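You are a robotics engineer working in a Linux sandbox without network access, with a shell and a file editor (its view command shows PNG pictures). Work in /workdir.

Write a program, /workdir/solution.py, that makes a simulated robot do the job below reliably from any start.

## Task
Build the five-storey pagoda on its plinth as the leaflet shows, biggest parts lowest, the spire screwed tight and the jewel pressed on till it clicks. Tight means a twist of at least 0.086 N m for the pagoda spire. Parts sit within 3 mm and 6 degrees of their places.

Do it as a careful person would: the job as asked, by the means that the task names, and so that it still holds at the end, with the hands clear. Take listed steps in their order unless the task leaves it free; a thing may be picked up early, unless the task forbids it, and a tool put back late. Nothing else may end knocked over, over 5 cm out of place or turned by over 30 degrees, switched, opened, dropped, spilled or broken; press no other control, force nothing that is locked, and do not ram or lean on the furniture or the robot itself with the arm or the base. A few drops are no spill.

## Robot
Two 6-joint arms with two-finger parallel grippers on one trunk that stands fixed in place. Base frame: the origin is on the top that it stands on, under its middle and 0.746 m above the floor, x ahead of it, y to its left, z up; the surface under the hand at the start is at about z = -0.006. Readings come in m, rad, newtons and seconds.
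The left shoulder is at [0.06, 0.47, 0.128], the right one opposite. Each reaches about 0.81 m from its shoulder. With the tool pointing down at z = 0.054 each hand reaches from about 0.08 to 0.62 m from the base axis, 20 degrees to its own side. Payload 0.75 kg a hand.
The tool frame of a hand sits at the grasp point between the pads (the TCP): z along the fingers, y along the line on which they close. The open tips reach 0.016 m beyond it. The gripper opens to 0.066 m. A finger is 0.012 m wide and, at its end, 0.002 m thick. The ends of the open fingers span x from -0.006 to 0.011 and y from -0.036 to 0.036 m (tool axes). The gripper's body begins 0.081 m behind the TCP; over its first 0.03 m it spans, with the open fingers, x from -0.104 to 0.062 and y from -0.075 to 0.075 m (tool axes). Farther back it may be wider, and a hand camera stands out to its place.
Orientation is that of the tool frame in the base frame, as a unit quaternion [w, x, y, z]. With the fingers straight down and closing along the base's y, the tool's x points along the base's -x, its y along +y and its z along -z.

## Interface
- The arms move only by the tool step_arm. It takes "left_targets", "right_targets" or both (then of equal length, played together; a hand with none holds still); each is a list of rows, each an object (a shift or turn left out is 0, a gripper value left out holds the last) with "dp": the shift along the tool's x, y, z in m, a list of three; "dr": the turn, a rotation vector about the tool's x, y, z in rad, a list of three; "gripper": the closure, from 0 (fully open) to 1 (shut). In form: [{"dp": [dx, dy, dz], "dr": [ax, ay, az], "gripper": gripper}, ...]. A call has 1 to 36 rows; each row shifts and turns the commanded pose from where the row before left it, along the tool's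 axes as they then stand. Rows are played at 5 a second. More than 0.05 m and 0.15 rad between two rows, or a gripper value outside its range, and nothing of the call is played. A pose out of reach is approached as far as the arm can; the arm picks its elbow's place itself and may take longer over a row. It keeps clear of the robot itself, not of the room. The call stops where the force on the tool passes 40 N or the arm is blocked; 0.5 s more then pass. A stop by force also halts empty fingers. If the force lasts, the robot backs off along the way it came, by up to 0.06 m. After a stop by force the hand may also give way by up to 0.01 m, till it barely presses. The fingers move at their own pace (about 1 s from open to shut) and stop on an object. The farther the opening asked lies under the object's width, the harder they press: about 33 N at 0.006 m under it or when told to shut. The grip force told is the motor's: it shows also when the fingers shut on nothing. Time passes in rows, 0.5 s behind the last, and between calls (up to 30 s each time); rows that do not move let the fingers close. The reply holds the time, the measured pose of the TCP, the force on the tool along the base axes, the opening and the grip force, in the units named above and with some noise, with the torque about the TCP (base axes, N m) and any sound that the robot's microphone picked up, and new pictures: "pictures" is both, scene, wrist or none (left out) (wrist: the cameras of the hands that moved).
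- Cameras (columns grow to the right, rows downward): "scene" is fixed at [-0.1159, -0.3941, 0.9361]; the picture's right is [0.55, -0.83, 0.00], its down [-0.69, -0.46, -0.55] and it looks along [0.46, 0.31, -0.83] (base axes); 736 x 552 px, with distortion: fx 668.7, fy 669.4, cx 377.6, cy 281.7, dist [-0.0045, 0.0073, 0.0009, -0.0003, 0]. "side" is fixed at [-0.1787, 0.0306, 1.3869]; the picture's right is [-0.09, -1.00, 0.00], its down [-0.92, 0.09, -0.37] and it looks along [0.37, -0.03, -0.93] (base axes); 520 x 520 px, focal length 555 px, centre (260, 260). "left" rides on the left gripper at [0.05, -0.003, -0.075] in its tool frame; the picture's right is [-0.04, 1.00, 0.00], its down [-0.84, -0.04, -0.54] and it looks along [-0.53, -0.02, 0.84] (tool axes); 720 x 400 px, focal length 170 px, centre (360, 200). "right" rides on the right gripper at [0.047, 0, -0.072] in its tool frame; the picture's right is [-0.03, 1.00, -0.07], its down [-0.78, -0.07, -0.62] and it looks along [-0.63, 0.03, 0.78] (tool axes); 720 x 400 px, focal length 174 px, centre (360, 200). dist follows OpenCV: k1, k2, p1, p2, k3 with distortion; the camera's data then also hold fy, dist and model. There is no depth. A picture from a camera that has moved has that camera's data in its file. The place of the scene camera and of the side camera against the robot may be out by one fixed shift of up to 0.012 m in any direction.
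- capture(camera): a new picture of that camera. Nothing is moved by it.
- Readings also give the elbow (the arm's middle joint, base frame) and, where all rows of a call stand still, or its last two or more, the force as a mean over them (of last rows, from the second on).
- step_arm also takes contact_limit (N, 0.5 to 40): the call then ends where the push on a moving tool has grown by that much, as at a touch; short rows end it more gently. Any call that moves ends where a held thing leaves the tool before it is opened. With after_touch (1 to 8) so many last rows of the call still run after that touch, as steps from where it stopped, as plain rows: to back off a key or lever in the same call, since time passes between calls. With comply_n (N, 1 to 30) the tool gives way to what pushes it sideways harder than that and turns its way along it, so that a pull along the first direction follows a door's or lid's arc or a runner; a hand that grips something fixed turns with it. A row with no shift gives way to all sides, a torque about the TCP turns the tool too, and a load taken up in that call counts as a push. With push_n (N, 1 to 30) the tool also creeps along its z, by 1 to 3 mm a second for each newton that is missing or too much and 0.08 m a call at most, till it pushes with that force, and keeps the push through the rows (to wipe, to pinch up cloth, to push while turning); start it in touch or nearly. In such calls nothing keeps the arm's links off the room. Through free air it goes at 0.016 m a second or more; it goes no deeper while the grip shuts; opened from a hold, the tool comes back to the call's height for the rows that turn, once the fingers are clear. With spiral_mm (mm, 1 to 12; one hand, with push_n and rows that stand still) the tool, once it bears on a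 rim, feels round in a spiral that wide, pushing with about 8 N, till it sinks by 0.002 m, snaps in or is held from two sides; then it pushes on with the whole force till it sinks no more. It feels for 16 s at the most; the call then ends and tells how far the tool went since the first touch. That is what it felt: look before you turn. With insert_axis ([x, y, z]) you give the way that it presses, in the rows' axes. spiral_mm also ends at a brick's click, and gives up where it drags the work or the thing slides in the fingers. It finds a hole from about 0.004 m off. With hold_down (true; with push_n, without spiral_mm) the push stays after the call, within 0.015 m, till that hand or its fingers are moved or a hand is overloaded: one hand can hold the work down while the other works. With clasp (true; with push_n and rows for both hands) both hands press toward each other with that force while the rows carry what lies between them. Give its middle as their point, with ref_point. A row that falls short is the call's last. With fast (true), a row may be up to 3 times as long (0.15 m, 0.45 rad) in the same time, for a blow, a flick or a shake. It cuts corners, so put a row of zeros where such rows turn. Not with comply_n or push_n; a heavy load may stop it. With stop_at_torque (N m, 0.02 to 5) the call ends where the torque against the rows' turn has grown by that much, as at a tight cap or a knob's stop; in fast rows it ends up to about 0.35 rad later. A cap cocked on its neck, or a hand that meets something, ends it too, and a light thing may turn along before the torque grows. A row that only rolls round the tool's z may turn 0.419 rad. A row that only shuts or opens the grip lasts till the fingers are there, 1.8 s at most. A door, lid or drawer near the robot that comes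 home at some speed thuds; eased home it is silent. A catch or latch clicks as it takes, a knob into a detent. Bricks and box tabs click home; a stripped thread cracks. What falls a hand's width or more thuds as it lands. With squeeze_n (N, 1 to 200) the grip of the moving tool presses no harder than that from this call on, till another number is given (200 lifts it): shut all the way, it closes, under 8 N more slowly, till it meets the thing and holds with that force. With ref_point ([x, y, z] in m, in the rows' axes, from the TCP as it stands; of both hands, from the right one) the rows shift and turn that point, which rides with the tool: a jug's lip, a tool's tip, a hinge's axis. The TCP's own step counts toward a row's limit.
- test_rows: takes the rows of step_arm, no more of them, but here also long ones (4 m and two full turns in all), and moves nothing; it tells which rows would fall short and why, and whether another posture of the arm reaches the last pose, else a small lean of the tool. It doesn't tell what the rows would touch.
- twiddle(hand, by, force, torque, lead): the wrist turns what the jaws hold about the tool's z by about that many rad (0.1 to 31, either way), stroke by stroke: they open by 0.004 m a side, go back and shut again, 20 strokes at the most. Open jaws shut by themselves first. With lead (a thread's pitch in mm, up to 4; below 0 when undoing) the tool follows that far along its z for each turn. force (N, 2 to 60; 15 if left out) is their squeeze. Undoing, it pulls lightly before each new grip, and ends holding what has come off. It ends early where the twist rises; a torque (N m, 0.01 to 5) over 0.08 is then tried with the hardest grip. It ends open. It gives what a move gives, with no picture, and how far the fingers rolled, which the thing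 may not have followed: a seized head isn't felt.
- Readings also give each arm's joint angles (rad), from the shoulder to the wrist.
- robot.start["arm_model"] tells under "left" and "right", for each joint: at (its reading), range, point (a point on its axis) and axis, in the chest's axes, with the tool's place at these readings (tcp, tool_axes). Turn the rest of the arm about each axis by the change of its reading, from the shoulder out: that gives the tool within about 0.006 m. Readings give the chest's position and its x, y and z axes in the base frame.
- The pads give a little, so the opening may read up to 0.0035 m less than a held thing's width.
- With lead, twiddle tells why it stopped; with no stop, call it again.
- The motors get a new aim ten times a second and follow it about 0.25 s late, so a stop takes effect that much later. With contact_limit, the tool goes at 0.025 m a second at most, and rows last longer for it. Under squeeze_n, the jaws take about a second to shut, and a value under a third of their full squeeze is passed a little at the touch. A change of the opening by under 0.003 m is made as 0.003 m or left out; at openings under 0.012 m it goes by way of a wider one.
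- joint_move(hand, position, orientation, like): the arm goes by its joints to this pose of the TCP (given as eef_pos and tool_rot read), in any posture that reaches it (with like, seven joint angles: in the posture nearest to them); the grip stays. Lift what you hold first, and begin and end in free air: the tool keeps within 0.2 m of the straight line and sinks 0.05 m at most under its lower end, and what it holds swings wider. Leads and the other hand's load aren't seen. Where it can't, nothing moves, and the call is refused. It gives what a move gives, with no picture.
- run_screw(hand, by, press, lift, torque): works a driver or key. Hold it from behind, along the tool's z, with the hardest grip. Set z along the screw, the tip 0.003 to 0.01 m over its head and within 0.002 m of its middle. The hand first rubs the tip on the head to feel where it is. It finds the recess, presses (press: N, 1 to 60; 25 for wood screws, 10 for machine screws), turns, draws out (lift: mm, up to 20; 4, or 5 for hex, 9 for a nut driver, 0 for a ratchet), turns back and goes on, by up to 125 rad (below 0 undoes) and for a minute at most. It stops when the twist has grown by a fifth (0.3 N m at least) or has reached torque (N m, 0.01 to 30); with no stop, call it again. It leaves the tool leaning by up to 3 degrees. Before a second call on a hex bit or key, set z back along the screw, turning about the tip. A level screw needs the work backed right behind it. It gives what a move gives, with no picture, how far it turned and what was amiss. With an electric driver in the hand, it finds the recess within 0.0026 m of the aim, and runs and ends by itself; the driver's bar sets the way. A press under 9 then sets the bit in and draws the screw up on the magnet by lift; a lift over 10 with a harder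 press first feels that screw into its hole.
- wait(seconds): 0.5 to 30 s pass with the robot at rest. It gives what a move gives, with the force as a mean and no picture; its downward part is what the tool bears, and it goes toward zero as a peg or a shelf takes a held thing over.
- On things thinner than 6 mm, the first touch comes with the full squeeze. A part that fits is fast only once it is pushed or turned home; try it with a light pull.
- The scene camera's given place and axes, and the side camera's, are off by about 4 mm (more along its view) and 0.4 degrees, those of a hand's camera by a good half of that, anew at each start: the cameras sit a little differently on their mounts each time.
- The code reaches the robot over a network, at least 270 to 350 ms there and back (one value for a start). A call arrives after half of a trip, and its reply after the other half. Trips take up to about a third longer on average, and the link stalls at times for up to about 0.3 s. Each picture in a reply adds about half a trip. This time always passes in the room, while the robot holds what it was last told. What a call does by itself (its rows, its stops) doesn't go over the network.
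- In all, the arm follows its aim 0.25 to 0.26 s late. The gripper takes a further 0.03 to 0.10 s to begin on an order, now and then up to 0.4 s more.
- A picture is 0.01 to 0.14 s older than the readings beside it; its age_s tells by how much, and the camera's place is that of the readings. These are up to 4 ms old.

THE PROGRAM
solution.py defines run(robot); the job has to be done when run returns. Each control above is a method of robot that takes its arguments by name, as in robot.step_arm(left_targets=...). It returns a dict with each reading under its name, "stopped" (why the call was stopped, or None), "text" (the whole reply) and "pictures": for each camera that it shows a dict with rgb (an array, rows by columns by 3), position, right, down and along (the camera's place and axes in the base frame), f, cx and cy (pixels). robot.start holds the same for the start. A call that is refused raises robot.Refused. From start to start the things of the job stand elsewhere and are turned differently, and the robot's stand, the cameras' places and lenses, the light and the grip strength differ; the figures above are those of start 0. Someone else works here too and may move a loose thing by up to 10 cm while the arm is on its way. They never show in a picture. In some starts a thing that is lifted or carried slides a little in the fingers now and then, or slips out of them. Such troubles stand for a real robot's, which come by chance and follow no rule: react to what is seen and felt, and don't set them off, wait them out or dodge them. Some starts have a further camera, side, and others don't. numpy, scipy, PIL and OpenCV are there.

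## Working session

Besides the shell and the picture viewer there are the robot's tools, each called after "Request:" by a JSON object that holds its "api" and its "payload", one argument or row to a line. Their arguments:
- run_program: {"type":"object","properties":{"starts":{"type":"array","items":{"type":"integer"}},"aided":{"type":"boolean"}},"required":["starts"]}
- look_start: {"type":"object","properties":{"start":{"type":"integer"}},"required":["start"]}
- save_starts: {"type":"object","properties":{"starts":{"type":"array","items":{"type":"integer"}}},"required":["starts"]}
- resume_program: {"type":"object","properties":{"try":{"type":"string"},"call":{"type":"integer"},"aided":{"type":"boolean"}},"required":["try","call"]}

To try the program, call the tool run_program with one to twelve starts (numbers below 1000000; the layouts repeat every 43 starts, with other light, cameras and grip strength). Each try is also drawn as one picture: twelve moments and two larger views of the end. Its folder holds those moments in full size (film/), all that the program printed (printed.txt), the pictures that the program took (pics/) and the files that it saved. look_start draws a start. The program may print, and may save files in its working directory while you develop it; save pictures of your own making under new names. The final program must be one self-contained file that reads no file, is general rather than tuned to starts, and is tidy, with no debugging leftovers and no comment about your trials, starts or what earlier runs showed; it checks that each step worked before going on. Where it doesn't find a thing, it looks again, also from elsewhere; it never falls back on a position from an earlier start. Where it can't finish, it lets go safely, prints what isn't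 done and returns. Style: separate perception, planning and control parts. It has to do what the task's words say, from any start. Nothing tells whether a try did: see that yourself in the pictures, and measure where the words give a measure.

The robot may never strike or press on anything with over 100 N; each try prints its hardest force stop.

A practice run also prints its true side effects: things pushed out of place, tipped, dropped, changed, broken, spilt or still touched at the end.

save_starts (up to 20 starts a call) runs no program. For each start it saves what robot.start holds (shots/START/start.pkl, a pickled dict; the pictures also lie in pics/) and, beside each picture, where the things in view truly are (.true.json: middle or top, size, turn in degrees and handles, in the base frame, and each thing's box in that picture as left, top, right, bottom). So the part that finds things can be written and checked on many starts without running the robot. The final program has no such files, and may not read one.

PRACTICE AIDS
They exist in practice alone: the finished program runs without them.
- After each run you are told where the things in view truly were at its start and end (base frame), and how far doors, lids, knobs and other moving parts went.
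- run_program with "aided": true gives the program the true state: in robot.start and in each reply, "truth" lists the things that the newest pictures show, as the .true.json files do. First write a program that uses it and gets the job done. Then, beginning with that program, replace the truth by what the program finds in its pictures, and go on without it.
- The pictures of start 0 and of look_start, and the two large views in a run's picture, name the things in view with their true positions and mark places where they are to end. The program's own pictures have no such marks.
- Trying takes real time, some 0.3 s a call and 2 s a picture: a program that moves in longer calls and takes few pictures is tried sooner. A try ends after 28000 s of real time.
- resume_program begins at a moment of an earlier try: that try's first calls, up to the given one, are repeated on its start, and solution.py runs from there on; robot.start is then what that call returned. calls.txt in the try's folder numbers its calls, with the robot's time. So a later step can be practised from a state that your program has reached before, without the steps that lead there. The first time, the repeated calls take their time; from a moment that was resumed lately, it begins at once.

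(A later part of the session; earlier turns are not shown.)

```bash
cd /workdir && cat src/25_arm.py src/30_estimate.py
```

```text
# ======================================================================================================
# Perception: the arms' geometry and readings
# ======================================================================================================

JOINTS = [0, 1, 3, 4, 5, 6]  # the third of the seven reported angles is no joint on these arms


class Linkage:
    """Forward and inverse kinematics of one arm, as its motors read it. At zero it stands straight up."""

    AXES = np.array([Z, Y, Y, Z, Y, Z])

    def __init__(self, start, hand):
        model = start["arm_model"][hand]
        points = np.array([*np.array(model["point"])[JOINTS], model["tcp"]]) + start["chest position"]
        self.hand, self.limits = hand, np.array(model["range"])[JOINTS]
        self.signs = np.where(self.AXES[:, 2], np.sign(model["axis"][0][2]), 1)  # the arms count mirror-wise
        self.foot, self.shoulder = points[:2]
        self.links, rotation = np.empty((6, 3)), np.eye(3)
        for i, reading in enumerate(np.array(model["at"])[JOINTS] * self.signs):
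            rotation = rotation @ turn(self.AXES[i] * reading)
            self.links[i] = (points[i + 1] - points[i]) @ rotation
        self.links[np.abs(self.links) < 2 * MM] = 0

    def chain(self, joints):
        """The tool's pose, and a point on and the direction of each joint's axis."""
        rotation, place = np.eye(3), self.foot
        pivots, axes = np.empty((6, 3)), np.empty((6, 3))
        for i, vector in enumerate(self.AXES * joints[:, None]):
            pivots[i], axes[i] = place, rotation @ self.AXES[i]
            rotation = rotation @ turn(vector)
            place = place + rotation @ self.links[i]
        return frame(rotation, place), pivots, axes

    def forward(self, joints):
        return self.chain(joints)[0]

    def jacobian(self, joints):
        """The tool's pose, and its twist in its own axes for each joint."""
        pose, pivots, axes = self.chain(joints)
        back = pose[:3, :3]
        return pose, np.c_[cross(axes, pose[:3, 3] - pivots) @ back, axes @ back].T

    def allows(self, joints, margin):
        return ((joints > self.limits[:, 0] + margin) & (joints < self.limits[:, 1] - margin)).all()

    def solve(self, goal):
        """The joint angles, elbow up and wrist bent forward, that bring the tool to `goal`, or None."""
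        upper, lower = norm(self.links[1]), self.links[2:4, 2].sum()
        wrist = goal[:3, 3] - goal[:3, 2] * self.links[4:, 2].sum() - self.shoulder
        cosine = (wrist @ wrist - upper ** 2 - lower ** 2) / (2 * upper * lower)
        if abs(cosine) > 1:
            return None
        bend, crank = np.arccos(cosine), angle(self.links[1], Z)
        lean = angle(wrist, Z) - np.arctan2(lower * np.sin(bend), upper + lower * cosine)
        rest = (turn(Z * heading(wrist)) @ turn(Y * (lean + bend))).T @ goal[:3, :3]
        return np.array([heading(wrist), lean - crank, bend + crank, heading(rest[:, 2]),
                         angle(rest[:, 2], Z), np.arctan2(rest[2, 1], -rest[2, 0])])

    def read(self, reply):
        """Joint angles from a reply, refined by its more finely rounded tool position."""
        joints = np.array(reply[f"{self.hand}_joint angles"])[JOINTS] * self.signs
        told = frame(Rotation.from_quat(np.roll(reply[f"{self.hand}_tool_rot"], -1)).as_matrix(),
                     reply[f"{self.hand}_eef_pos"])
        pose, slopes = self.jacobian(joints)
        trust = np.array([3.0] * 3 + [0.4] * 3)
        slopes, miss = slopes * trust[:, None], untwist(inverse(pose) @ told) * trust
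        return joints + np.linalg.solve(slopes.T @ slopes + np.eye(6), slopes.T @ miss)
# ======================================================================================================
# Perception: one filter over the kit's scale, the arms' reading errors and the parts' poses
# ======================================================================================================

GROUND_CELL = 0.002
GROUND = np.moveaxis(np.mgrid[-0.1:0.66:GROUND_CELL, -0.62:0.62:GROUND_CELL], 0, -1)


class Filter:
    """An extended Kalman filter over named vectors and poses. A pose's error is a twist in its own axes."""

    def __init__(self, sizes):
        ends = np.cumsum(list(sizes.values()))
        self.slots = {key: slice(end - size, end) for (key, size), end in zip(sizes.items(), ends)}
        self.values, self.cov = {}, np.zeros((ends[-1], ends[-1]))

    def select(self, key):
        return np.eye(len(self.cov))[self.slots[key]]

    def put(self, key, value, own, slopes=None):
        """Sets a quantity. Its error follows the others' by `slopes` and has the covariance `own` on top."""
        slot = self.slots[key]
        slopes = 0 * self.select(key) if slopes is None else slopes
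        shared = slopes @ self.cov
        self.cov[slot], self.cov[:, slot] = shared, shared.T
        self.cov[slot, slot] = shared @ slopes.T + own
        self.values[key] = value

    def doubt(self, slopes):
        return slopes @ self.cov @ slopes.T

    def update(self, slopes, information, pull):
        gain = self.cov @ slopes.T @ np.linalg.inv(np.eye(len(pull)) + information @ self.doubt(slopes))
        step = gain @ pull
        self.cov = self.cov - gain @ information @ slopes @ self.cov
        carry = np.eye(len(step))
        for key, value in self.values.items():
            slot = self.slots[key]
            if value.ndim == 2:
                self.values[key] = value @ twist(step[slot])
                carry[slot, slot] = adjoint(inverse(twist(step[slot])))
            else:
                self.values[key] = value + step[slot]
        self.cov = carry @ (self.cov + self.cov.T) @ carry.T / 2


class Estimate:
    """Where the hands, their cameras and the parts truly are."""

    ERRORS = {"offset": [0.02, 0.01, 0.015, 0.04, 0.03, 0.04], "base": [0.005] * 3 + [0.004, 0.004, 1e-4]}

    def __init__(self, start):
        sizes = {"scale": 1, **{part: 6 for part in PARTS}}
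        for hand in HANDS:
            sizes.update({(hand, name): len(sd) for name, sd in self.ERRORS.items()})
            sizes.update({(hand, "mount"): 6, (hand, "play"): 6})
        self.filter = Filter(sizes)
        self.values = self.filter.values
        self.links = {hand: Linkage(start, hand) for hand in HANDS}
        self.joints, self.gaps, self.holders, self.tower, self.fastened = {}, {}, {}, [], set()
        self.fixtures = {hand: (ARM_FOOT, shift(link.foot * [1, 1, 0])) for hand, link in self.links.items()}
        self.fixtures["mast"] = MAST, np.eye(4)
        self.felt = np.zeros(GROUND.shape[:2], bool)
        self.conviction = {}  # by how much a part has fitted better than it would end for end
        self.filter.put("scale", np.array([1.02]), np.array([[0.03 ** 2]]))
        self.read(start)
        for hand in HANDS:
            for name, sd in self.ERRORS.items():
                self.filter.put((hand, name), np.zeros(len(sd)), np.diag(sd) ** 2)
            shot = start["pictures"][hand]
            camera = frame_of_axes([shot["right"], shot["down"], shot["along"]], shot["position"])
            mount = inverse(self.links[hand].forward(self.joints[hand])) @ camera
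            self.filter.put((hand, "mount"), mount, spread([1.5, 1.5, 3], 0.25))

    def read(self, reply):
        for hand in HANDS:
            joints = self.links[hand].read(reply)
            kept = np.exp(-2 * norm(joints - self.joints[hand])) if hand in self.joints else 0
            key = hand, "play"  # what the error model misses; it fades as the posture changes
            self.filter.put(key, kept * self.values.get(key, np.zeros(6)), (1 - kept ** 2) * spread(0.35, 0.12),
                            kept * self.filter.select(key))
            self.joints[hand], self.gaps[hand] = joints, reply[f"{hand}_finger_gap"]

    def hear(self, sound):
        """Only the jewel clicks, and only while a hand is at the spire's tip."""
        if ("snap" in sound or "click" in sound) and SPIRE in self.tower:
            tip = apply(self.pose(SPIRE), Z * SPIRE.height)
            if min(norm(self.tool(hand)[:3, 3] - tip) for hand in HANDS) < 0.08:
                self.fastened.add(JEWEL)

    @property
    def scale(self):
        return self.values["scale"][0]

    @property
    def sized(self):
        return np.diag([self.scale] * 3 + [1])

    @property
    def table(self):
        return self.values[PLINTH][2, 3] if PLINTH in self.values else 0.0

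    def boards(self):
        """The boards as shapes: each patch of felt with the rim round it. The arms' mats are as blue."""
        mats = np.any([(np.abs(GROUND - link.foot[:2] + [0.1, 0]) < [0.21, 0.12]).all(-1)
                       for link in self.links.values()], 0)
        (patches, count), shapes = label(binary_erosion(self.felt, iterations=2)), []
        for patch in (patches == 1 + index for index in range(count)):
            if patch.sum() > 30 and mats[patch].mean() < 0.5:
                outline = cv2.convexHull(np.float32(GROUND[patch]))
                rim = np.array(square((19.5, -20), (19.5, 0))) @ turn(-Z * cv2.minAreaRect(outline)[2] * DEG)
                top = np.insert(outline, 2, self.table + BOARD_HEIGHT, axis=2) / MM
                shapes.append(Shape([((top + rim).reshape(-1, 3), FELT)]))
        return shapes

    def plates(self):
        """The plates that the arms stand on, as shapes."""
        return [Shape([(FOOT_PLATE + (link.foot + self.values[hand, "base"][:3]) * [1, 1, 0] / MM, ROBOT)])
                for hand, link in self.links.items()]

    def held_by(self, hand):
        return next((part for part, holder in self.holders.items() if holder == hand), None)

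    def known(self):
        return [part for part in PARTS if part in self.values]

    def loose(self):
        return [part for part in self.known() if part not in self.tower and part not in self.holders]

    def tool_and_slopes(self, hand, joints=None):
        joints, select = self.joints[hand] if joints is None else joints, self.filter.select
        pose, by_joint = self.links[hand].jacobian(joints + self.values[hand, "offset"])
        slopes = by_joint @ select((hand, "offset"))
        slopes += adjoint(inverse(pose)) @ select((hand, "base"))
        return (twist(self.values[hand, "base"]) @ pose @ twist(self.values[hand, "play"]),
                slopes + select((hand, "play")))

    def pose_and_slopes(self, key):
        """The pose in the base frame of a part or a camera mount, and how its error follows the state's."""
        own, slopes = self.values[key], self.filter.select(key)
        hand = self.holders.get(key) if key in PARTS else key[0]
        if hand is None:
            return own, slopes
        tool, tool_slopes = self.tool_and_slopes(hand)
        return tool @ own, slopes + adjoint(inverse(own)) @ tool_slopes

    def tool(self, hand, joints=None):
        return self.tool_and_slopes(hand, joints)[0]

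    def pose(self, key):
        return self.pose_and_slopes(key)[0]

    def middle(self, part):
        return apply(self.pose(part), part.shape.middle * self.scale)

    def camera(self, hand):
        return self.pose((hand, "mount"))

    def joints_for(self, hand, tool):
        """The readings at which the hand truly stands at `tool`, or None."""
        goal = inverse(twist(self.values[hand, "base"])) @ tool @ inverse(twist(self.values[hand, "play"]))
        true = self.links[hand].solve(goal)
        return None if true is None else true - self.values[hand, "offset"]

    def sighting(self, hand, part):
        """The pose in which a hand's camera should see a part, and how its error follows the state's."""
        camera, camera_slopes = self.pose_and_slopes((hand, "mount"))
        pose, slopes = self.pose_and_slopes(part)
        seen = inverse(camera) @ pose
        slopes = slopes - adjoint(inverse(seen)) @ camera_slopes
        slopes[:3] += inverse(seen)[:3, 3:] / self.scale @ self.filter.select("scale")
        return seen, slopes

    def weigh(self, fit, slopes, noise):
        """Softens a fit's evidence by the noise of the shape models. Gives it with its surprise (chi squared)."""
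        soften = np.linalg.inv(np.eye(6) + fit.information @ noise)
        information, pull = soften @ fit.information, soften @ fit.pull
        doubt = self.filter.doubt(slopes) + 1e-3 * noise
        tight, loose = (np.linalg.inv(information + np.linalg.inv(cov)) for cov in (doubt, doubt + spread(5, 10)))
        return information, pull, pull @ (loose - tight) @ pull

    def locate(self, part, pose):
        """Notes a newly found part. The plinth stands level on the table and begins the tower."""
        self.holders.pop(part, None)
        self.conviction[part] = 0.0
        if part is PLINTH:
            level = frame(turn(Z * heading(pose[:, 0])), [*pose[:2, 3], self.table])
            self.filter.put(part, level, spread([50, 50, 10], [0.1, 0.1, 30]))
            self.tower = [part]
        else:
            self.filter.put(part, pose, spread(10, 15))

    def rest(self, part):
        """Draws a small part, whose distance pictures tell poorly, onto the table or the board that it lies on."""
        pose, slopes = self.pose_and_slopes(part)
        rise = pose[2, :3] @ (adjoint(shift(-part.shape.middle)) @ slopes)[:3] - self.filter.select(PLINTH)[2]
        on_board = distance_to(self.boards(), [[*self.middle(part)[:2], self.table]]) < 0.003
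        gap = self.table + BOARD_HEIGHT * on_board - apply(pose @ self.sized, part.shape.points)[:, 2].min()
        if abs(gap) < max(5 * MM, 3 * np.sqrt(self.filter.doubt(rise))):
            self.filter.update(rise[None], np.eye(1) / (0.4 * MM) ** 2, gap / (0.4 * MM) ** 2)

    def loosen(self, part, own):
        self.filter.put(part, self.values[part], own, self.filter.select(part))

    def unsettle(self, part):
        if part in self.tower:
            self.shake_tower(slide=50)
        else:
            self.loosen(part, spread(10, 15))

    def forget(self, part):
        self.holders.pop(part, None)
        self.values.pop(part, None)

    def attach(self, part, hand, in_hand):
        """Notes that a hand holds a part. Of the small jewel the distance from the camera is least sure."""
        view = unit(apply(in_hand, part.shape.middle) - self.values[hand, "mount"][:3, 3])
        own, back = spread([0.7, 0.3, 0.7], [1, 1.5, 0.7]), adjoint(inverse(in_hand))
        own[:3, :3] += np.outer(view, view) * (1.8 * MM) ** 2 * (part is JEWEL)
        self.filter.put(part, in_hand, back @ own @ back.T)
        self.holders[part] = hand
        self.fastened.discard(part)

    def let_slide(self, hand):
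        """Allows for a held part having crept along the pads."""
        part = self.held_by(hand)
        if part:
            back = adjoint(inverse(self.values[part]) @ shift(0.01 * Z))
            self.loosen(part, back @ spread([0.3, 0.02, 0.3], [0.05, 0.5, 0.05]) @ back.T)

    def release(self, part, own):
        pose, slopes = self.pose_and_slopes(part)
        self.holders.pop(part)
        self.filter.put(part, pose, own, slopes)

    def expect_on_tower(self, part, own):
        """Supposes that a part rests on the tower's top, give or take the covariance `own`."""
        pose, slopes = self.pose_and_slopes(self.tower[-1])
        resting = self.seat() @ shift(Z * part.proud)
        self.filter.put(part, resting, own, adjoint(inverse(resting) @ pose) @ slopes)

    def count_in(self, part):
        """Adds a part to the tower if it has been seen where it belongs."""
        off = inverse(self.seat()) @ self.pose(part)
        if norm(apply(off, part.shape.middle)[:2]) < 2.5 * MM and abs(off[2, 3] - part.proud) < 3 * MM:
            self.expect_on_tower(part, spread([0.3, 0.3, 1 if part.round else 0.3], 0.5))
            self.tower.append(part)
        return part in self.tower

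    def daylight(self, part):
        """How far a part of the tower stands over its seat."""
        under = self.tower[self.tower.index(part) - 1]
        return self.pose(part)[2, 3] - self.pose(under)[2, 3] - under.seat * self.scale

    def shake_tower(self, slide=1.0, wind=0.5):
        """Allows for the tower having slid as a whole under a touch, and for the play in each of its joints."""
        for level, base in enumerate(self.tower):
            push = sum(self.filter.select(part).T @ adjoint(inverse(self.values[part]) @ self.values[base])
                       for part in self.tower[level:])
            own = (spread([0.15, 0.15, 0.02], [0.03, 0.03, wind]) if level
                   else spread([slide, slide, 0.02], [0.01, 0.01, slide]))
            self.filter.cov += push @ own @ push.T

    def winding(self, part):
        """How far a square part of the tower is turned against the plinth."""
        return wrap(heading(self.pose(part)[:, 0]) - heading(self.pose(PLINTH)[:, 0]), np.pi / 2)

    def wind_tower(self, top):
        """Expects the tower to be wound evenly within its play, with the top roof at the angle `top`."""
        squares = [part for part in self.tower if not part.round]
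        for part, share in zip(squares, np.linspace(0, 1, len(squares))):
            self.values[part] = self.values[part] @ spin(Z * (top * share - self.winding(part)))
        self.shake_tower(wind=0.8)

    def seat(self, yaw=0.0):
        """Where the next part belongs: on the tower's top, square with the plinth but for `yaw`."""
        top = self.tower[-1]
        return frame(turn(Z * (heading(self.pose(PLINTH)[:, 0]) + (0 if top.round else self.winding(top)) + yaw)),
                     apply(self.pose(top), Z * top.seat * self.scale))
```

```bash
cd /workdir && cat src/35_sight.py src/40_plan.py
```

```text
# ======================================================================================================
# Perception: following and finding the parts in the hand cameras' pictures
# ======================================================================================================

FINGER_COLOUR, STONE_COLOUR = np.array([30.4, 28.7, 26.8]), np.array([146.0, 146.0, 146.0])
GOOD_FIT = 0.65

Finding = namedtuple("Finding", "merit part fit")


def lattice(count):
    """Points that fill the square from -1 to 1."""
    return np.array(list(itertools.product(np.linspace(-1, 1, count), repeat=2)))


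def resting_poses(part, tumbled):
    """The ways in which a part can rest on a level surface, with its middle over the origin."""
    turns = [turn(Z * yaw * DEG) for yaw in range(0, 1 if part.round else 90, 10)]
    slopes = (90,) if part.round else {"storey": (90, 122), "roof": (180,)}.get(part.kind, ()) if tumbled else ()
    turns += [turn(Z * yaw * DEG) @ turn(Y * slope * DEG) for yaw, slope in box(range(0, 360, 15), slopes)]
    return [frame(rotation, [*-(rotation @ part.shape.middle)[:2], -(part.shape.points @ rotation[2]).min()])
            for rotation in turns]


class Sight:
    """One picture of a hand camera, read against the estimate as it stands."""

    def __init__(self, estimate, hand, picture):
        self.estimate, self.hand, self.picture = estimate, hand, picture
        self.seen = {}

    def things(self, but=()):
        """What stands in front of the camera, as (shape, pose) in its axes."""
        estimate, back = self.estimate, inverse(self.estimate.camera(self.hand))
        return ([(make_fingers(estimate.gaps[hand]), back @ estimate.tool(hand)) for hand in HANDS]
                + [(shape, back @ pose) for shape, pose in estimate.fixtures.values()]
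                + [(part.shape, back @ estimate.pose(part) @ estimate.sized)
                   for part in estimate.known() if part not in but])

    def colours_of(self, material, things=None):
        """The colours of the pixels that should show some material."""
        pixels = (lattice(240) + 1) / 2 * (self.picture.size - 1)
        shown = (self.picture.cast(things or self.things(), pixels)[1] == material).reshape(240, 240)
        return self.picture.colours(pixels.reshape(240, 240, 2))[binary_erosion(shown, iterations=1 if things else 2)]

    def fit_fingers(self):
        """Learns from the fingers' outline how the camera sits on the hand."""
        estimate, key = self.estimate, (self.hand, "mount")
        slopes = -adjoint(estimate.values[key]) @ estimate.filter.select(key)
        fit = self.picture.fit(make_fingers(estimate.gaps[self.hand]), inverse(estimate.values[key]),
                               2 * estimate.filter.doubt(slopes) + spread(0.5, 0.05))
        if fit and fit.quality > GOOD_FIT:
            estimate.filter.update(slopes, *estimate.weigh(fit, slopes, spread(0.3, 0.2))[:2])

    def fit(self, part, start, doubt, others):
        fit = self.picture.fit(part.shape, start, doubt, others, self.estimate.scale)
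        if fit and 0.4 < fit.quality < 0.8:
            fit = self.picture.fit(part.shape, fit.pose, doubt, others, self.estimate.scale)
        return fit if fit and fit.quality > GOOD_FIT and fit.count > (20 if part is JEWEL else 45) else None

    def right_way_round(self, part, fit):
        """For a part whose ends look much alike: the fit, or its reverse if the views so far speak for that."""
        estimate, middle = self.estimate, shift(0.9 * part.shape.middle)
        reverse = self.fit(part, fit.pose @ middle @ spin(X * np.pi) @ inverse(middle),
                           adjoint(middle) @ spread(2, 5) @ adjoint(middle).T, self.things([part]))
        estimate.conviction[part] += fit.quality - (reverse.quality if reverse else 0.55)
        if estimate.conviction[part] > -0.08:
            return fit
        estimate.locate(part, estimate.camera(self.hand) @ reverse.pose)
        return reverse

    def absorb(self, part, fit, may_have_moved=True):
        """Feeds the filter with a fit. A fit far off the estimate is dropped, or shows a move."""
        estimate = self.estimate
        if part is JEWEL and part in estimate.loose():
            fit = self.right_way_round(part, fit)
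        expected, slopes = estimate.sighting(self.hand, part)
        gap = inverse(expected) @ fit.pose
        back = adjoint(frame(gap[:3, :3]))
        information = back @ fit.information @ back.T
        fit = fit._replace(information=information, pull=back @ fit.pull + information @ untwist(gap))
        to_camera = inverse(fit.pose)[:3, 3]
        blur = (0.1 * MM + 0.0012 * norm(to_camera)) * (1.5 if part.round else 1)
        lean = blur / part.shape.radius / DEG
        about_middle = adjoint(shift(part.shape.middle))
        noise = about_middle @ spread(blur / MM, [lean, lean, 90 if part.round else lean]) @ about_middle.T
        noise[:3, :3] += np.outer(to_camera, to_camera) * (blur / part.shape.radius) ** 2
        information, pull, surprise = estimate.weigh(fit, slopes, noise)
        if surprise > 30:
            if fit.quality < 0.7 or not may_have_moved:
                return
            estimate.unsettle(part)
            slopes = estimate.sighting(self.hand, part)[1]
        estimate.filter.update(slopes, information, pull)
        self.seen[part] = fit.quality, surprise

    def follow(self, part, may_have_moved):
        """Looks for a part where it is expected."""
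        expected, slopes = self.estimate.sighting(self.hand, part)
        middle = apply(expected, part.shape.middle)
        if (norm(middle) > min(0.45, 0.1 + 10 * part.shape.radius)
                or not self.picture.contains(self.picture.project(middle))):
            return
        others, about_middle = self.things([part]), adjoint(shift(part.shape.middle))
        for slack in [spread(0.7, 1.5), spread(4, 10)][:1 + may_have_moved]:
            doubt = 2 * self.estimate.filter.doubt(slopes) + about_middle @ slack @ about_middle.T
            fit = self.fit(part, expected, doubt, others)
            if fit:
                self.absorb(part, fit, may_have_moved)
                return

    def follow_all(self, focus=()):
        eye = self.estimate.camera(self.hand)[:3, 3]
        for part in sorted(self.estimate.known(),
                           key=lambda part: norm(self.estimate.pose(part)[:3, 3] - eye) / part.shape.radius):
            self.follow(part, part in focus)

    def misses_tower(self):
        """Whether the tower's top should show well, and yet neither the tower's edges nor its red are there."""
        tower = self.estimate.tower
        expected = self.estimate.sighting(self.hand, tower[-1])[0]
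        if set(tower) & set(self.seen) or self.picture.exposure(tower[-1].bulk, expected, self.things(tower)) < 0.6:
            return False
        reds = likeness(self.colours_of(RED, [(tower[-1].shape, expected @ self.estimate.sized)]), 0)[:, RED]
        return reds.sum() <= 0.15 * len(reds)

    def ground_view(self, height, but=()):
        """The picture laid onto the ground cells at some height: their colours, and which of them it shows
        with no known thing in the way."""
        camera = self.estimate.camera(self.hand)
        places = np.dstack([GROUND, np.full(GROUND.shape[:2], height)])
        seen = apply(inverse(camera), places)
        pixels = self.picture.project(seen)
        free = (self.picture.contains(pixels, 2) & (seen[..., 2] > 0.02)
                & (norm(GROUND - camera[:2, 3], axis=2) < min(0.3, 1.3 * (camera[2, 3] - height))))
        free[free] = np.isinf(self.picture.cast(self.things(but), pixels[free])[0])
        return self.picture.colours(pixels), binary_erosion(free, iterations=2)

    def map_boards(self):
        colours, free = self.ground_view(self.estimate.table + BOARD_HEIGHT)
        self.estimate.felt[free] = likeness(colours[free], 0)[:, FELT] > 0.5

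    def table_warmths(self):
        colours, free = self.ground_view(self.estimate.table)
        suits = likeness(colours[free], 0)
        return warmth_of(colours[free][suits[:, [RED, FELT, PAPER, ROBOT]].max(1, initial=0) < 0.3])

    def spots(self, part, but=()):
        """Places that look like this kind of part and that no known thing explains, best first."""
        height = self.level_of(part) + (0.005 if part.round else 0.02)
        size, least = (0.0045, 0.18) if part is JEWEL else (0.014, 0.12)
        colours, free = self.ground_view(height, but)

        def blurred(values, blur):
            image = np.zeros(free.shape, np.float32)
            image[free] = values
            return gaussian_filter(image, blur / GROUND_CELL)

        warmths = np.maximum(warmth_of(colours[free]), self.picture.table_warmth)
        suits = likeness(colours[free], blurred(warmths, 3 * size)[free] / blurred(1, 3 * size)[free]).T
        if part is PLINTH:
            stone_ring = 1.4 * blurred(suits[STONE], 0.027) - 0.9 * blurred(suits[STONE], 0.009)
            response = 1.5 * stone_ring * blurred(suits[WOOD], 0.009)
        else:
            response = blurred(suits[BRASS if part.round else RED], size)
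        peaks = (response == maximum_filter(response, 13)) & (response > least)
        return [np.r_[place, height] for place in GROUND[peaks][np.argsort(-response[peaks])][:8]]

    def level_of(self, part):
        """About how high a part's foot is: in the tower, or else on the table or on a board."""
        if part in self.estimate.tower:
            return self.estimate.pose(part)[2, 3]
        return self.estimate.table + (0 if part is PLINTH else 0.6 * BOARD_HEIGHT)

    def match(self, part, pose, others, reach):
        """Slides a part's silhouette over the picture to where its colours suit best: (score, pose there)."""
        picture, back = self.picture, inverse(self.estimate.camera(self.hand))
        seen = back @ pose @ self.estimate.sized
        corners = picture.project(apply(seen, part.bulk.points))
        pixels = corners.min(0) + (lattice(24) + 1) / 2 * np.ptp(corners, axis=0)
        material = picture.cast([(part.shape, seen)], pixels)[1]
        shown = (material != ROOM) & picture.contains(pixels) & np.isinf(picture.cast(others, pixels)[0])
        slides = np.c_[lattice(15), np.zeros(225)] * reach
        middles = picture.project(apply(back, apply(pose, part.shape.middle) + slides))
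        suits = picture.suits_at(pixels[shown] + (middles - middles[112])[:, None], material[shown])
        weights = np.where(np.isin(material[shown], (TILE, STONE)), 0.25, 1)
        scores = (suits - 0.4) @ weights * np.prod(np.ptp(corners, axis=0))
        return scores.max(), shift(slides[scores.argmax()]) @ pose

    def recognise(self, spot, parts, but=()):
        """Which of the parts lies at a spot: a finding, or None."""
        estimate, others = self.estimate, self.things(but)
        camera, camera_slopes = estimate.pose_and_slopes((self.hand, "mount"))
        level, findings = self.level_of(parts[0]), []
        for part in parts:
            matches = [(0, shift([*spot[:2], level]) @ pose) for pose in resting_poses(part, len(parts) == 1)]
            for reach, kept in (0.032 if part is SPIRE else 0.012, 8), (0.004, 6 if part is JEWEL else 2):
                matches = sorted((self.match(part, pose, others[:2], reach) for _, pose in matches),
                                 key=lambda entry: -entry[0])[:kept]
            for score, pose in matches:
                start, back = inverse(camera) @ pose, adjoint(frame(pose[:3, :3].T, part.shape.middle))
                if score <= 0 or self.picture.exposure(part.bulk, start, others) < (0.5 if part is PLINTH else 0.8):
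                    continue
                doubt = (back @ spread(4, [6, 6, 10]) @ back.T
                         + estimate.filter.doubt(adjoint(inverse(start)) @ camera_slopes) / 4)
                fit = self.fit(part, start, doubt, others)
                if fit:
                    found = camera @ fit.pose
                    lowest = apply(found @ estimate.sized, part.shape.points)[:, 2].min()
                    foot = (lowest + found[2, 3]) / 2 if found[2, 2] > 0.9 else lowest
                    off = (foot - level) / (0.004 + np.sqrt(np.trace(doubt[:3, :3]) - 3 * 0.004 ** 2))
                    findings.append(Finding(fit.quality - 0.02 * off ** 2, part, fit))
        if not findings:
            return None
        kind = max(findings, key=lambda finding: finding.fit.count * (finding.fit.quality - 0.5)).part.kind
        best = max((finding for finding in findings if finding.part.kind == kind), key=lambda finding: finding.merit)
        return best if best.merit > (0.64 if best.part is SPIRE else 0.7) else None

    def search(self, parts, doubted=()):
        """Looks for those of some parts, all of one look, that aren't seen yet, at the spots that no other
        known thing explains but the doubted ones."""
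        estimate, parts = self.estimate, [part for part in parts if part not in self.seen]
        but = [*parts, *doubted]
        findings = [self.recognise(spot, parts, but) for spot in (self.spots(parts[0], but) if parts else ())]
        for _, part, fit in sorted(filter(None, findings), key=lambda finding: -finding.merit):
            found = estimate.camera(self.hand) @ fit.pose
            rivals = [other for other in estimate.loose()
                      if norm(estimate.middle(other) - apply(found, part.shape.middle)) < 0.015]
            if part in self.seen or set(rivals) & set(self.seen):
                continue
            for rival in rivals:
                estimate.forget(rival)
            if part in estimate.tower:
                yaw = heading((inverse(found) @ estimate.pose(part))[:, 0])
                fit = self.fit(part, fit.pose @ spin(Z * (yaw - wrap(yaw, np.pi / 2))), spread(1, 1), self.things(but))
            else:
                estimate.locate(part, found)
            if fit:
                self.absorb(part, fit)

    def take_stock(self):
        """Finds the loose storeys and roofs that are new, have been moved, or were taken for others."""
        loose = [part for part in STOREYS + ROOFS if part not in [*self.estimate.tower, *self.estimate.holders]]
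        self.search(loose)

    def leaflet_votes(self, stands):
        """How well the picture suits the leaflet at each stand (x, y, yaw): paper inside its rim, none outside."""
        across, up = np.linspace(-0.19, 0.19, 8), np.linspace(0.15, 0.9, 4)
        marks = np.array(box(across, (0.04, 0.3), (1,)) + box((-0.195, 0.195), up, (1,))
                         + box(across, (-0.06,), (-1,)) + box((-0.23, 0.23), up - 0.1, (-1,)))
        flat = stands[:, :2] @ [[1], [1j]] + np.exp(1j * stands[:, 2:]) * (0.186 * marks[:, 1] + 1j * marks[:, 0])
        heights = self.estimate.table + 0.265 * marks[:, 1].clip(0) + 0 * flat.real
        seen = apply(inverse(self.estimate.camera(self.hand)), np.stack([flat.real, flat.imag, heights], -1))
        pixels = self.picture.project(seen)
        shown = self.picture.contains(pixels) * (1 - self.picture.suits_at(pixels, ROBOT))
        return (shown * (self.picture.suits_at(pixels, PAPER) - 0.45)) @ marks[:, 2]
# ======================================================================================================
# Planning: clearances and routes
# ======================================================================================================

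FULL_GAP = 0.066
JOINT_LEVERS = np.array([0.5, 0.5, 0.45, 0.3, 0.3, 0.25])  # turn a joint's angle into a length of way
TWIST_LEVERS = np.array([1, 1, 1, 0.15, 0.15, 0.15])
GAZE = unit(np.array([-0.12, 0, 1]))  # from a hand camera to the middle of what the fingers leave open
PALM = Shape([(box((-45, 64), (-79, 79), (-150, -78)), ROBOT), (box((-125, -45), (-45, 45), (-160, -76)), ROBOT)])
LEAFLET_ZONE = Shape([(box((410, 800), (-380, 380), (0,)) + box((600, 800), (-380, 380), (265,)), PAPER)])


def pointing(yaw, tilt=0.0):
    """The tool's axes with the fingers down, then tilted toward the heading `yaw`, the camera going under."""
    return turn(Z * yaw) @ turn(Y * (np.pi - tilt))


def other_hand(hand):
    return HANDS[hand == "left"]


class Surroundings:
    """What one arm has to keep clear of, as a cloud of points. `but` names parts and hands to leave out."""

    def __init__(self, estimate, hand, but=()):
        self.estimate, self.hand, self.link = estimate, hand, estimate.links[hand]
        self.low = np.maximum(self.link.limits[:, 0] + 0.1, [-2.4, -1.3, 0.5, -2.4, 0.25, -9])
        self.high = np.minimum(self.link.limits[:, 1] - 0.1, [2.4, 9, 2.9, 2.4, 9, 9])
        things = list({"leaflet": (LEAFLET_ZONE, np.eye(4)), **estimate.fixtures}.values())
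        things += [(part.bulk, estimate.pose(part) @ estimate.sized) for part in estimate.known()
                   if part not in but and estimate.holders.get(part) != hand]
        clouds, other = [apply(pose, skin(shape)) for shape, pose in things], other_hand(hand)
        if other not in but:
            elbow, _, wrist, _ = estimate.links[other].chain(estimate.joints[other])[1][2:]
            clouds += [apply(estimate.tool(other), skin(shape)) for shape in (PALM, make_fingers(FULL_GAP))]
            clouds.append(np.linspace(elbow, wrist, 20))
        self.cloud = np.vstack(clouds)
        self.tree = cKDTree(self.cloud)

    def outward(self, place):
        return heading(place - self.link.shoulder)

    def reach(self, tool):
        """Joint angles for a pose of the tool, well inside the arm's range, or None."""
        joints = self.estimate.joints_for(self.hand, tool)
        return joints if joints is not None and ((joints > self.low) & (joints < self.high)).all() else None

    def clearance(self, joints, gap, load=None):
        """The least distance to anything of the arm, its fingers and the part that they hold."""
        estimate = self.estimate
        tool, pivots, _ = self.link.chain(joints + estimate.values[self.hand, "offset"])
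        tool = twist(estimate.values[self.hand, "base"]) @ tool
        bodies = [(PALM, tool), (make_fingers(round(gap, 3)), tool)]
        if load:
            bodies.append((load.bulk, tool @ estimate.values[load] @ estimate.sized))
        least = min(0.04, apply(tool, PALM.points)[:, 2].min() - estimate.table - BOARD_HEIGHT)
        for shape, pose in bodies:
            near = self.cloud[self.tree.query_ball_point(apply(pose, shape.middle), shape.radius + 0.03)]
            if len(near):
                least = min(least, shape.distance(apply(np.linalg.inv(pose), near)).min())
        arm = np.vstack([np.linspace(pivots[2], pivots[4], 15), np.linspace(pivots[4], apply(tool, -0.14 * Z), 4)])
        return min(least, self.tree.query(arm, distance_upper_bound=0.08)[0].min() - 0.04)

    def effort(self, tools, gap, load=None):
        """How awkward and how cramped the worst of some poses of the tool is; infinite if one can't be taken."""
        postures = [self.reach(tool) for tool in tools]
        if any(joints is None for joints in postures):
            return np.inf
        room, postures = min(self.clearance(joints, gap, load) for joints in postures), np.array(postures)
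        margins = np.minimum(postures - self.low, self.high - postures)
        strain = np.exp(-margins / 0.15).sum(1) + np.abs(postures) @ [0, 0, 0, 0.15, 0, 0.1]
        return strain.max() + 4 * MM / room if room > 2 * MM else np.inf

    def route(self, goal):
        """Joint angles to pass on the way to `goal`: the shortest clear way of a few, else the clearest."""
        estimate = self.estimate
        start, gap, load = estimate.joints[self.hand], estimate.gaps[self.hand], estimate.held_by(self.hand)
        ends = self.clearance(start, gap, load), self.clearance(goal, gap, load)
        paths = [np.array([start, *out, *back[::-1], goal])
                 for out, back in itertools.product(self.escapes(start), self.escapes(goal))]
        best = -np.inf, None
        for path in sorted(paths, key=lambda path: norm(np.diff(path, axis=0) * JOINT_LEVERS, axis=1).sum()):
            marks = np.r_[0, np.cumsum(norm(np.diff(path, axis=0) * JOINT_LEVERS, axis=1) + 1e-9)]
            spare = np.inf
            for gone in np.arange(0.01, marks[-1], 0.02):
                wanted = min(0.025, ends[0] + 0.1 * gone - 0.003, ends[1] + 0.1 * (marks[-1] - gone) - 0.003)
                joints = np.array([np.interp(gone, marks, column) for column in path.T])
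                lowest = self.link.forward(joints)[2, 3] - estimate.table - 0.04
                over_table = lowest + max(0, 0.06 - 0.5 * min(gone, marks[-1] - gone)) - (0.04 if load else 0)
                spare = min(spare, self.clearance(joints, gap, load) - wanted, over_table)
                if spare < best[0]:
                    break
            best = max(best, (spare, path[1:]), key=lambda entry: entry[0])
            if spare > 0:
                break
        return best[1] if best[0] > -0.015 else None

    def escapes(self, joints):
        """Ways out of a posture: none, straight up, and up and then toward or away from the shoulder."""
        tool, ways = self.estimate.tool(self.hand, joints), [[]]
        inward = unit((self.link.shoulder - tool[:3, 3]) * [1, 1, 0])
        for up, back in itertools.product((0.02, 0.06, 0.12, 0.2, 0.3), (0, 0.06, 0.15, -0.1)):
            way = [self.reach(shift(Z * min(up, 0.04)) @ tool), self.reach(shift(Z * up + inward * back) @ tool)]
            if way[1] is not None:
                ways.append([stop for stop in way if stop is not None])
        return ways

    def peek(self, tool, picture):
        """A pose near `tool` from which the camera sees the tower's top past the part in the fingers."""
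        estimate, gap, top = self.estimate, self.estimate.gaps[self.hand], self.estimate.tower[-1]
        load, to_camera = estimate.held_by(self.hand), inverse(estimate.values[self.hand, "mount"])
        blinds = [(make_fingers(gap), to_camera), (load.bulk, to_camera @ estimate.values[load] @ estimate.sized)]

        def drawback(offset):
            seen = to_camera @ inverse(shift(offset) @ tool) @ estimate.pose(top)
            return 3 * norm(offset) - picture.exposure(top.bulk, seen, blinds)

        stops = (shift(offset) @ tool for offset in sorted(0.12 * np.c_[lattice(9), np.zeros(81)], key=drawback))
        return next((stop for stop in stops if self.effort([stop, between(stop, tool, 0.5)], gap, load) < 2), tool)

    def viewpoint(self, target, distance, yaw, tilt, lowest):
        """Joint angles from which the camera sees a target, as near to the given yaw and tilt as can be."""
        estimate = self.estimate
        eye, load = estimate.values[self.hand, "mount"][:3, 3], estimate.held_by(self.hand)
        changes = sorted(box(range(-180, 180, 15), range(-40, 70, 10)), key=lambda c: abs(c[0]) + 2 * abs(c[1]))
        for more_yaw, more_tilt in np.array(changes) * DEG:
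            tool = frame(pointing(yaw + more_yaw, tilt + more_tilt), target) @ shift(-eye - distance * GAZE)
            joints = self.reach(tool) if tool[2, 3] > estimate.table + lowest else None
            if joints is not None and self.clearance(joints, FULL_GAP, load) > 0.02:
                return joints
        return None
```

```bash
cd /workdir && cat src/45_grips.py
```

```text
# ======================================================================================================
# Planning: grips, places, screwing strokes and the press
# ======================================================================================================

TIP_CORNERS = np.array([[-0.001, 0, 0.0165], [0.009, 0, 0.0165]])
PAD_MIDDLE = shift([0.003, 0, 0.008])
PRESS_TILT = -70 * DEG  # lays the backs of the shut fingers level
PRESS_POINT = frame(pointing(0, PRESS_TILT).T, [-0.0055, 0, 0.004])
STAND_OFF = shift(-0.05 * Z)
UPENDING = pointing(0, 70 * DEG)  # stands a roof on edge
SHEDDING = frame(UPENDING.T) @ frame(pointing(0, 35 * DEG), -0.1 * X)  # backs off and lets it slide off the fingers

Pick = namedtuple("Pick", "cost hand grip gap interim", defaults=(np.inf, None, None, None, None))
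Strokes = namedtuple("Strokes", "hand tilt first middle last")


def stance(estimate, part):
    """A part's pose with nothing arbitrary in it: a round part has its y axis level, and stands or lies flat."""
    pose = estimate.pose(part)
    if not part.round:
        return pose
    slope = angle(pose[:3, 2], Z)
    if part is JEWEL and abs(slope - np.pi / 2) < 25 * DEG:
        slope = np.pi / 2
    rotation = turn(Z * heading(pose[:3, 2])) @ turn(Y * slope) if slope > 30 * DEG else None
    return frame(rotation, estimate.middle(part)) @ shift(-part.shape.middle * estimate.scale)


def yaws_of(part, pose=np.eye(4)):
    """The ways round in which the fingers can take a part in some pose."""
    lying = pose[2, 2] < 0.8
    return np.arange(0, 360, 180 if lying and part.round else 15 if part.round else 90) * DEG


def opening(estimate, part):
    return min(FULL_GAP, part.hold_width * estimate.scale + (0.012 if part.round else 0.016))


def lifted(tool):
    return shift(0.05 * Z) @ tool


def way_out(estimate, part):
    """The shifts that draw a part out from under the tower's eaves; none if it can rise where it is."""
    points = apply(inverse(estimate.pose(PLINTH)) @ estimate.pose(part) @ estimate.sized, skin(part.bulk))
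    overlap = PLINTH.width * estimate.scale / 2 + 0.004 - np.abs(points[:, :2]).max(1).min()
    away = unit((estimate.middle(part) - estimate.middle(PLINTH)) * [1, 1, 0]) * (1.5 * overlap + 0.008)
    return [shift(0.012 * Z), shift(away + 0.016 * Z)] if overlap > 0 and ROOFS[0] in estimate.tower else []


def overturned(part, pose):
    return part.kind == "roof" and pose[2, 2] < 0


def retreat(part, pose):
    """How a hand draws back from a part that it leaves in some pose."""
    return SHEDDING if part.kind == "roof" and abs(pose[2, 2]) < 0.5 else STAND_OFF


def peg_height(estimate):
    """How far the peg, stud or pin that takes the next part stands out over its seat."""
    tops = [apply(estimate.pose(part), Z * part.height * estimate.scale)[2] for part in estimate.tower]
    return max(tops) - estimate.seat()[2, 3]


def screwing_pose(estimate, yaw, tilt):
    return frame(pointing(yaw, tilt), apply(estimate.pose(SPIRE), Z * 0.028 * estimate.scale)) @ inverse(PAD_MIDDLE)


def pressing_pose(estimate, yaw):
    return frame(turn(Z * yaw), apply(estimate.pose(JEWEL), Z * JEWEL.height * estimate.scale)) @ inverse(PRESS_POINT)


class Planner:
    """Chooses how to handle one part. With `whim` the choices vary, so that a retry differs from the last try.
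    `permits(hand, tool, gap)` tells whether the robot lets a hand come that near to itself, and `snags` are
    places at which a fingertip may have been stopped."""

    def __init__(self, estimate, part, whim=0, permits=lambda hand, tool, gap: True, snags=()):
        self.estimate, self.part, self.permits, self.snags = estimate, part, permits, snags
        self.whim, self.random = min(whim, 2) * 0.4, np.random.default_rng(whim)
        self.around = {hand: Surroundings(estimate, hand, (part, *HANDS)) for hand in HANDS}
        self.boards, self.plates = estimate.boards(), estimate.plates()
        self.gap, self.seat_costs = opening(estimate, part), {}

    def effort(self, hand, tools, gap):
        return self.around[hand].effort(tools, gap) + self.whim * self.random.random()

    def square_grip(self, yaw, tilt):
        """The pads take a storey's peg or a roof's balcony, as low down as they can."""
        roof = self.part.kind == "roof"
        grip = frame(pointing(yaw, tilt)) @ shift([-0.003, 0, -0.013 if roof else -0.006])
        lowest = self.part.hold_low * self.estimate.scale + (0.5 * MM if roof else 3 * MM)
        return abs(tilt) * (2 if tilt > 0 else 3), shift(Z * (lowest - apply(grip, TIP_CORNERS)[:, 2].min())) @ grip

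    def snagging(self, blades):
        """How likely the fingers are to come down on a board or a plate, or where they have been stopped before."""
        nearness = 0.0025 - distance_to(self.boards + self.plates, blades + 0.002 * Z).min()
        before = [norm(blades - snag, axis=1).min() for snag in self.snags]
        return 2 * np.clip(nearness / MM, 0, 6) + 2 * np.exp(-np.square(before) / 0.004 ** 2).sum()

    def round_grip(self, pose, rotation, height, gap):
        """The pads take a round part across its axis at some height, reaching as far past it as the ground allows."""
        underside = apply(pose @ self.estimate.sized, self.part.shape.points)[:, 2].min()
        choices, forward = [(np.inf, None)], pose[:3, :3] @ rotation[:, 2]
        for aside in 0, -2.5 * MM, 2.5 * MM:
            grip = frame(rotation, Z * height * self.estimate.scale) @ shift(X * aside - TIP_CORNERS.mean(0))
            blades = apply(pose @ grip, blade_ends(gap))
            deepest = min(5.5 * MM, (blades[:, 2].min() - underside - 0.5 * MM) / max(0.2, -forward[2]))
            choices += [(4 * MM / bite + bool(aside) + self.snagging(blades + bite * forward), grip @ shift(Z * bite))
                        for bite in np.arange(deepest, 2 * MM, -MM)]
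        return min(choices, key=lambda entry: entry[0])

    def grips(self, pose):
        """The ways to hold the part in some pose, as (cost, tilt in degrees, the tool in the part's axes)."""
        tilts = (30, 45, 60, 75, 90) if self.part.round else (0, 15, 30, 45, 60, 75)
        for tilt, yaw in itertools.product(sorted({*tilts, *-np.array(tilts)}), yaws_of(self.part, pose)):
            if self.part.round:
                height = (self.part.hold_low + self.part.hold_high) / 2
                cost, grip = self.round_grip(pose, pointing(yaw, tilt * DEG), height, self.gap)
                yield cost + abs(abs(tilt) - 45) / 45, tilt, grip
            elif abs(tilt) <= 45 or self.part.kind == "storey":
                cost, grip = self.square_grip(yaw, tilt * DEG)
                yield cost, tilt, grip

    def seat(self, hand, grip):
        """The easiest way round to put the part on the tower with some grip: (cost, yaw)."""
        above, choices = shift(Z * (peg_height(self.estimate) + 0.02)), []
        for yaw in yaws_of(self.part):
            tool = self.estimate.seat(yaw) @ grip
            choices.append((self.effort(hand, [tool, above @ tool, tool @ STAND_OFF], self.gap + 0.01), yaw))
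        return min(choices)

    def approach(self, hand, tool, gap):
        """The effort of getting to a grip and away with the part."""
        effort = self.effort(hand, [tool, tool @ STAND_OFF, lifted(tool)], gap)
        return effort + np.exp((0.15 - norm(apply(tool, -0.04 * Z) - self.estimate.links[hand].foot)) / 0.02)

    def direct_pick(self, pose):
        """The best grip that takes the part from some pose straight to the tower."""
        best = Pick()
        for (cost, tilt, grip), hand in itertools.product(sorted(self.grips(pose), key=lambda entry: entry[0]), HANDS):
            if cost < best.cost:
                cost += self.approach(hand, pose @ grip, self.gap)
            if cost < best.cost:
                if (hand, tilt) not in self.seat_costs:
                    self.seat_costs[hand, tilt] = self.seat(hand, grip)[0]
                cost += self.seat_costs[hand, tilt]
            if cost < best.cost and self.permits(hand, pose @ grip, self.gap):
                best = Pick(cost, hand, grip, self.gap)
        return best

    def hole_grips(self):
        """The ways to take an overturned roof, with one fingertip in its hole and one against its eave."""
        inner, outer = np.array([self.part.hole, self.part.width]) * self.estimate.scale / 2
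        for yaw, side, (tilt, corner) in box(yaws_of(self.part), (-1, 1), zip((-36 * DEG, 40 * DEG), TIP_CORNERS)):
            grip = frame(turn(X * np.pi) @ pointing(yaw, tilt), (2 * MM + 0.16 * self.part.hole) * Z)
            yield 0, grip @ shift(Y * side * (inner + outer) / 2 - corner), outer - inner + 0.008

    def turning_pick(self, pose):
        """The best grip that stands an overturned roof on edge, leaning so that it falls right side up."""
        for pick in self.ranked(pose, self.hole_grips()):
            leaning = frame(UPENDING @ pick.grip[:3, :3].T, pose[:3, 3])
            for place in () if overturned(self.part, leaning) else self.resting_places(pick.hand, pick.grip, leaning):
                return pick._replace(interim=place)
        return Pick()

    def makeshift_grips(self, pose):
        """Grips that only have to carry the part, as (cost, grip, gap). Of a part that doesn't stand, a storey's
        walls will do, and a round part may be taken askew."""
        part, scale = self.part, self.estimate.scale
        if pose[2, 2] > 0.8:
            yield from ((cost, grip, self.gap) for cost, _, grip in self.grips(pose))
        elif part.kind == "roof":
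            yield from self.hole_grips()
        elif part.kind == "storey":
            for yaw, tilt in box(yaws_of(part), np.arange(-165, 180, 15) * DEG):
                grip = frame(pointing(yaw, tilt), Z * 0.6 * part.seat * scale) @ inverse(PAD_MIDDLE)
                yield 2 * angle((pose @ grip)[:3, 2], -Z), grip, min(FULL_GAP, part.width * scale + 0.014)
        else:
            height = part.shape.middle[2] if part is JEWEL else (part.hold_low + part.hold_high) / 2
            for skew, tilt, room in box(np.arange(0, 360, 15) * DEG, np.arange(-60, 61, 15) * DEG, (0.012, 0.005)):
                if part is JEWEL or abs(np.sin(skew)) < 0.6:
                    gap = round(part.hold_width * scale + 0.006 * min(1, 1.5 * abs(np.sin(skew))) + room, 3)
                    rotation = pose[:3, :3].T @ pointing(heading(pose[:, 2]) + skew, tilt)
                    cost, grip = self.round_grip(pose, rotation, height, gap)
                    yield cost + abs(tilt) + abs(np.sin(skew)) + 3 * np.sin(2 * skew) ** 2 + 0.006 / room, grip, gap

    def ranked(self, pose, grips):
        """Those of some (cost, grip, gap) that a hand can get to, as picks, the easiest first."""
        picks = [Pick(2 + cost + self.approach(hand, pose @ grip, gap), hand, grip, gap)
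                 for (cost, grip, gap), hand in itertools.product(grips, HANDS) if cost < np.inf]
        return (pick for pick in sorted(picks, key=lambda pick: pick.cost)
                if pick.cost < np.inf and self.permits(pick.hand, pose @ pick.grip, pick.gap))

    def relay_pick(self, pose, onward):
        """The best grip that takes the part to an interim place from which the pick `onward` can be made."""
        for pick in itertools.islice(self.ranked(pose, self.makeshift_grips(pose)), 3):
            places = itertools.islice(self.resting_places(pick.hand, pick.grip, pose), 12)
            cost, interim = min(((onward(place).cost + 0.05 * rank, place) for rank, place in enumerate(places)),
                                key=lambda entry: entry[0], default=(np.inf, None))
            if cost < np.inf:
                return pick._replace(interim=interim)
        return Pick()

    def pick(self):
        """How to take the part: straight to where it has to go or, where that is hard, to an interim place."""
        pose = stance(self.estimate, self.part)
        onward = self.turning_pick if overturned(self.part, pose) else self.direct_pick
        direct = onward(pose)
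        return direct if direct.cost < 5 else min(direct, self.relay_pick(pose, onward), key=lambda pick: pick.cost)

    def resting_places(self, hand, grip, pose):
        """Poses on free, level ground in which a hand can lay the part down the way that it lies in `pose`."""
        part, cloud = self.part, self.around[hand].cloud
        spots = np.array(box(np.arange(0.12, 0.45, 0.02), np.arange(-0.4, 0.41, 0.02)))
        room = cKDTree(cloud[:, :2]).query(spots)[0] - part.shape.radius
        order = np.argsort(0.2 * norm(spots - pose[:2, 3], axis=1) + 0.1 * np.abs(spots[:, 1]) - np.minimum(room, 0.06))
        tried = np.zeros((0, 2))
        for spot in spots[order][room[order] > 0.01]:
            patch = np.insert(spot + lattice(7) * (0.8 * part.shape.radius + 0.02), 2, self.estimate.table, axis=1)
            ground = self.estimate.table + BOARD_HEIGHT * (distance_to(self.boards, patch) < 0)
            if np.ptp(ground) > 0 or (norm(tried - spot, axis=1) < 0.07).any():
                continue
            tried, choices = np.vstack([tried, spot]), []
            for yaw in np.arange(0, 360, 30) * DEG:
                laid = frame(turn(Z * yaw) @ pose[:3, :3], [*spot, 0]) @ shift(-part.shape.middle)
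                laid = shift(Z * (ground[0] - apply(laid @ self.estimate.sized, part.shape.points)[:, 2].min())) @ laid
                tool = laid @ grip
                choices.append((self.effort(hand, [tool, lifted(tool), tool @ retreat(part, laid)], self.gap), laid))
            yield from (laid for cost, laid in sorted(choices, key=lambda entry: entry[0])[:3] if cost < np.inf)

    def strokes(self):
        """The hand, the tilt and the headings of the tool that give the longest clockwise strokes on the spire."""
        choices = []
        for hand, tilt in itertools.product(HANDS, np.array([20, 30, 40, 50]) * DEG):
            middle = self.around[hand].outward(self.estimate.middle(SPIRE))

            def easy(yaw):
                return self.around[hand].effort([screwing_pose(self.estimate, yaw, tilt)], 0.05) < 1.5

            ends = [[middle, *itertools.takewhile(easy, middle + side * np.arange(0, 66, 5) * DEG)][-1]
                    for side in (1, -1)]
            if ends[0] - ends[1] > 45 * DEG:
                effort = self.effort(hand, [screwing_pose(self.estimate, yaw, tilt) for yaw in ends], 0.05)
                choices.append((ends[1] - ends[0] + abs(tilt - 30 * DEG) + 0.5 * effort,
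                                Strokes(hand, tilt, ends[0], middle, ends[1])))
        return min(choices)[1] if choices else None

    def press(self):
        """The hand and the heading of the tool for pressing on the jewel: (cost, hand, yaw)."""
        tools = {yaw: pressing_pose(self.estimate, yaw) for yaw in np.arange(0, 360, 10) * DEG}
        return min((self.effort(hand, [tool, shift(0.02 * Z) @ tool @ STAND_OFF], 0), hand, yaw)
                   for hand in HANDS for yaw, tool in tools.items())
```

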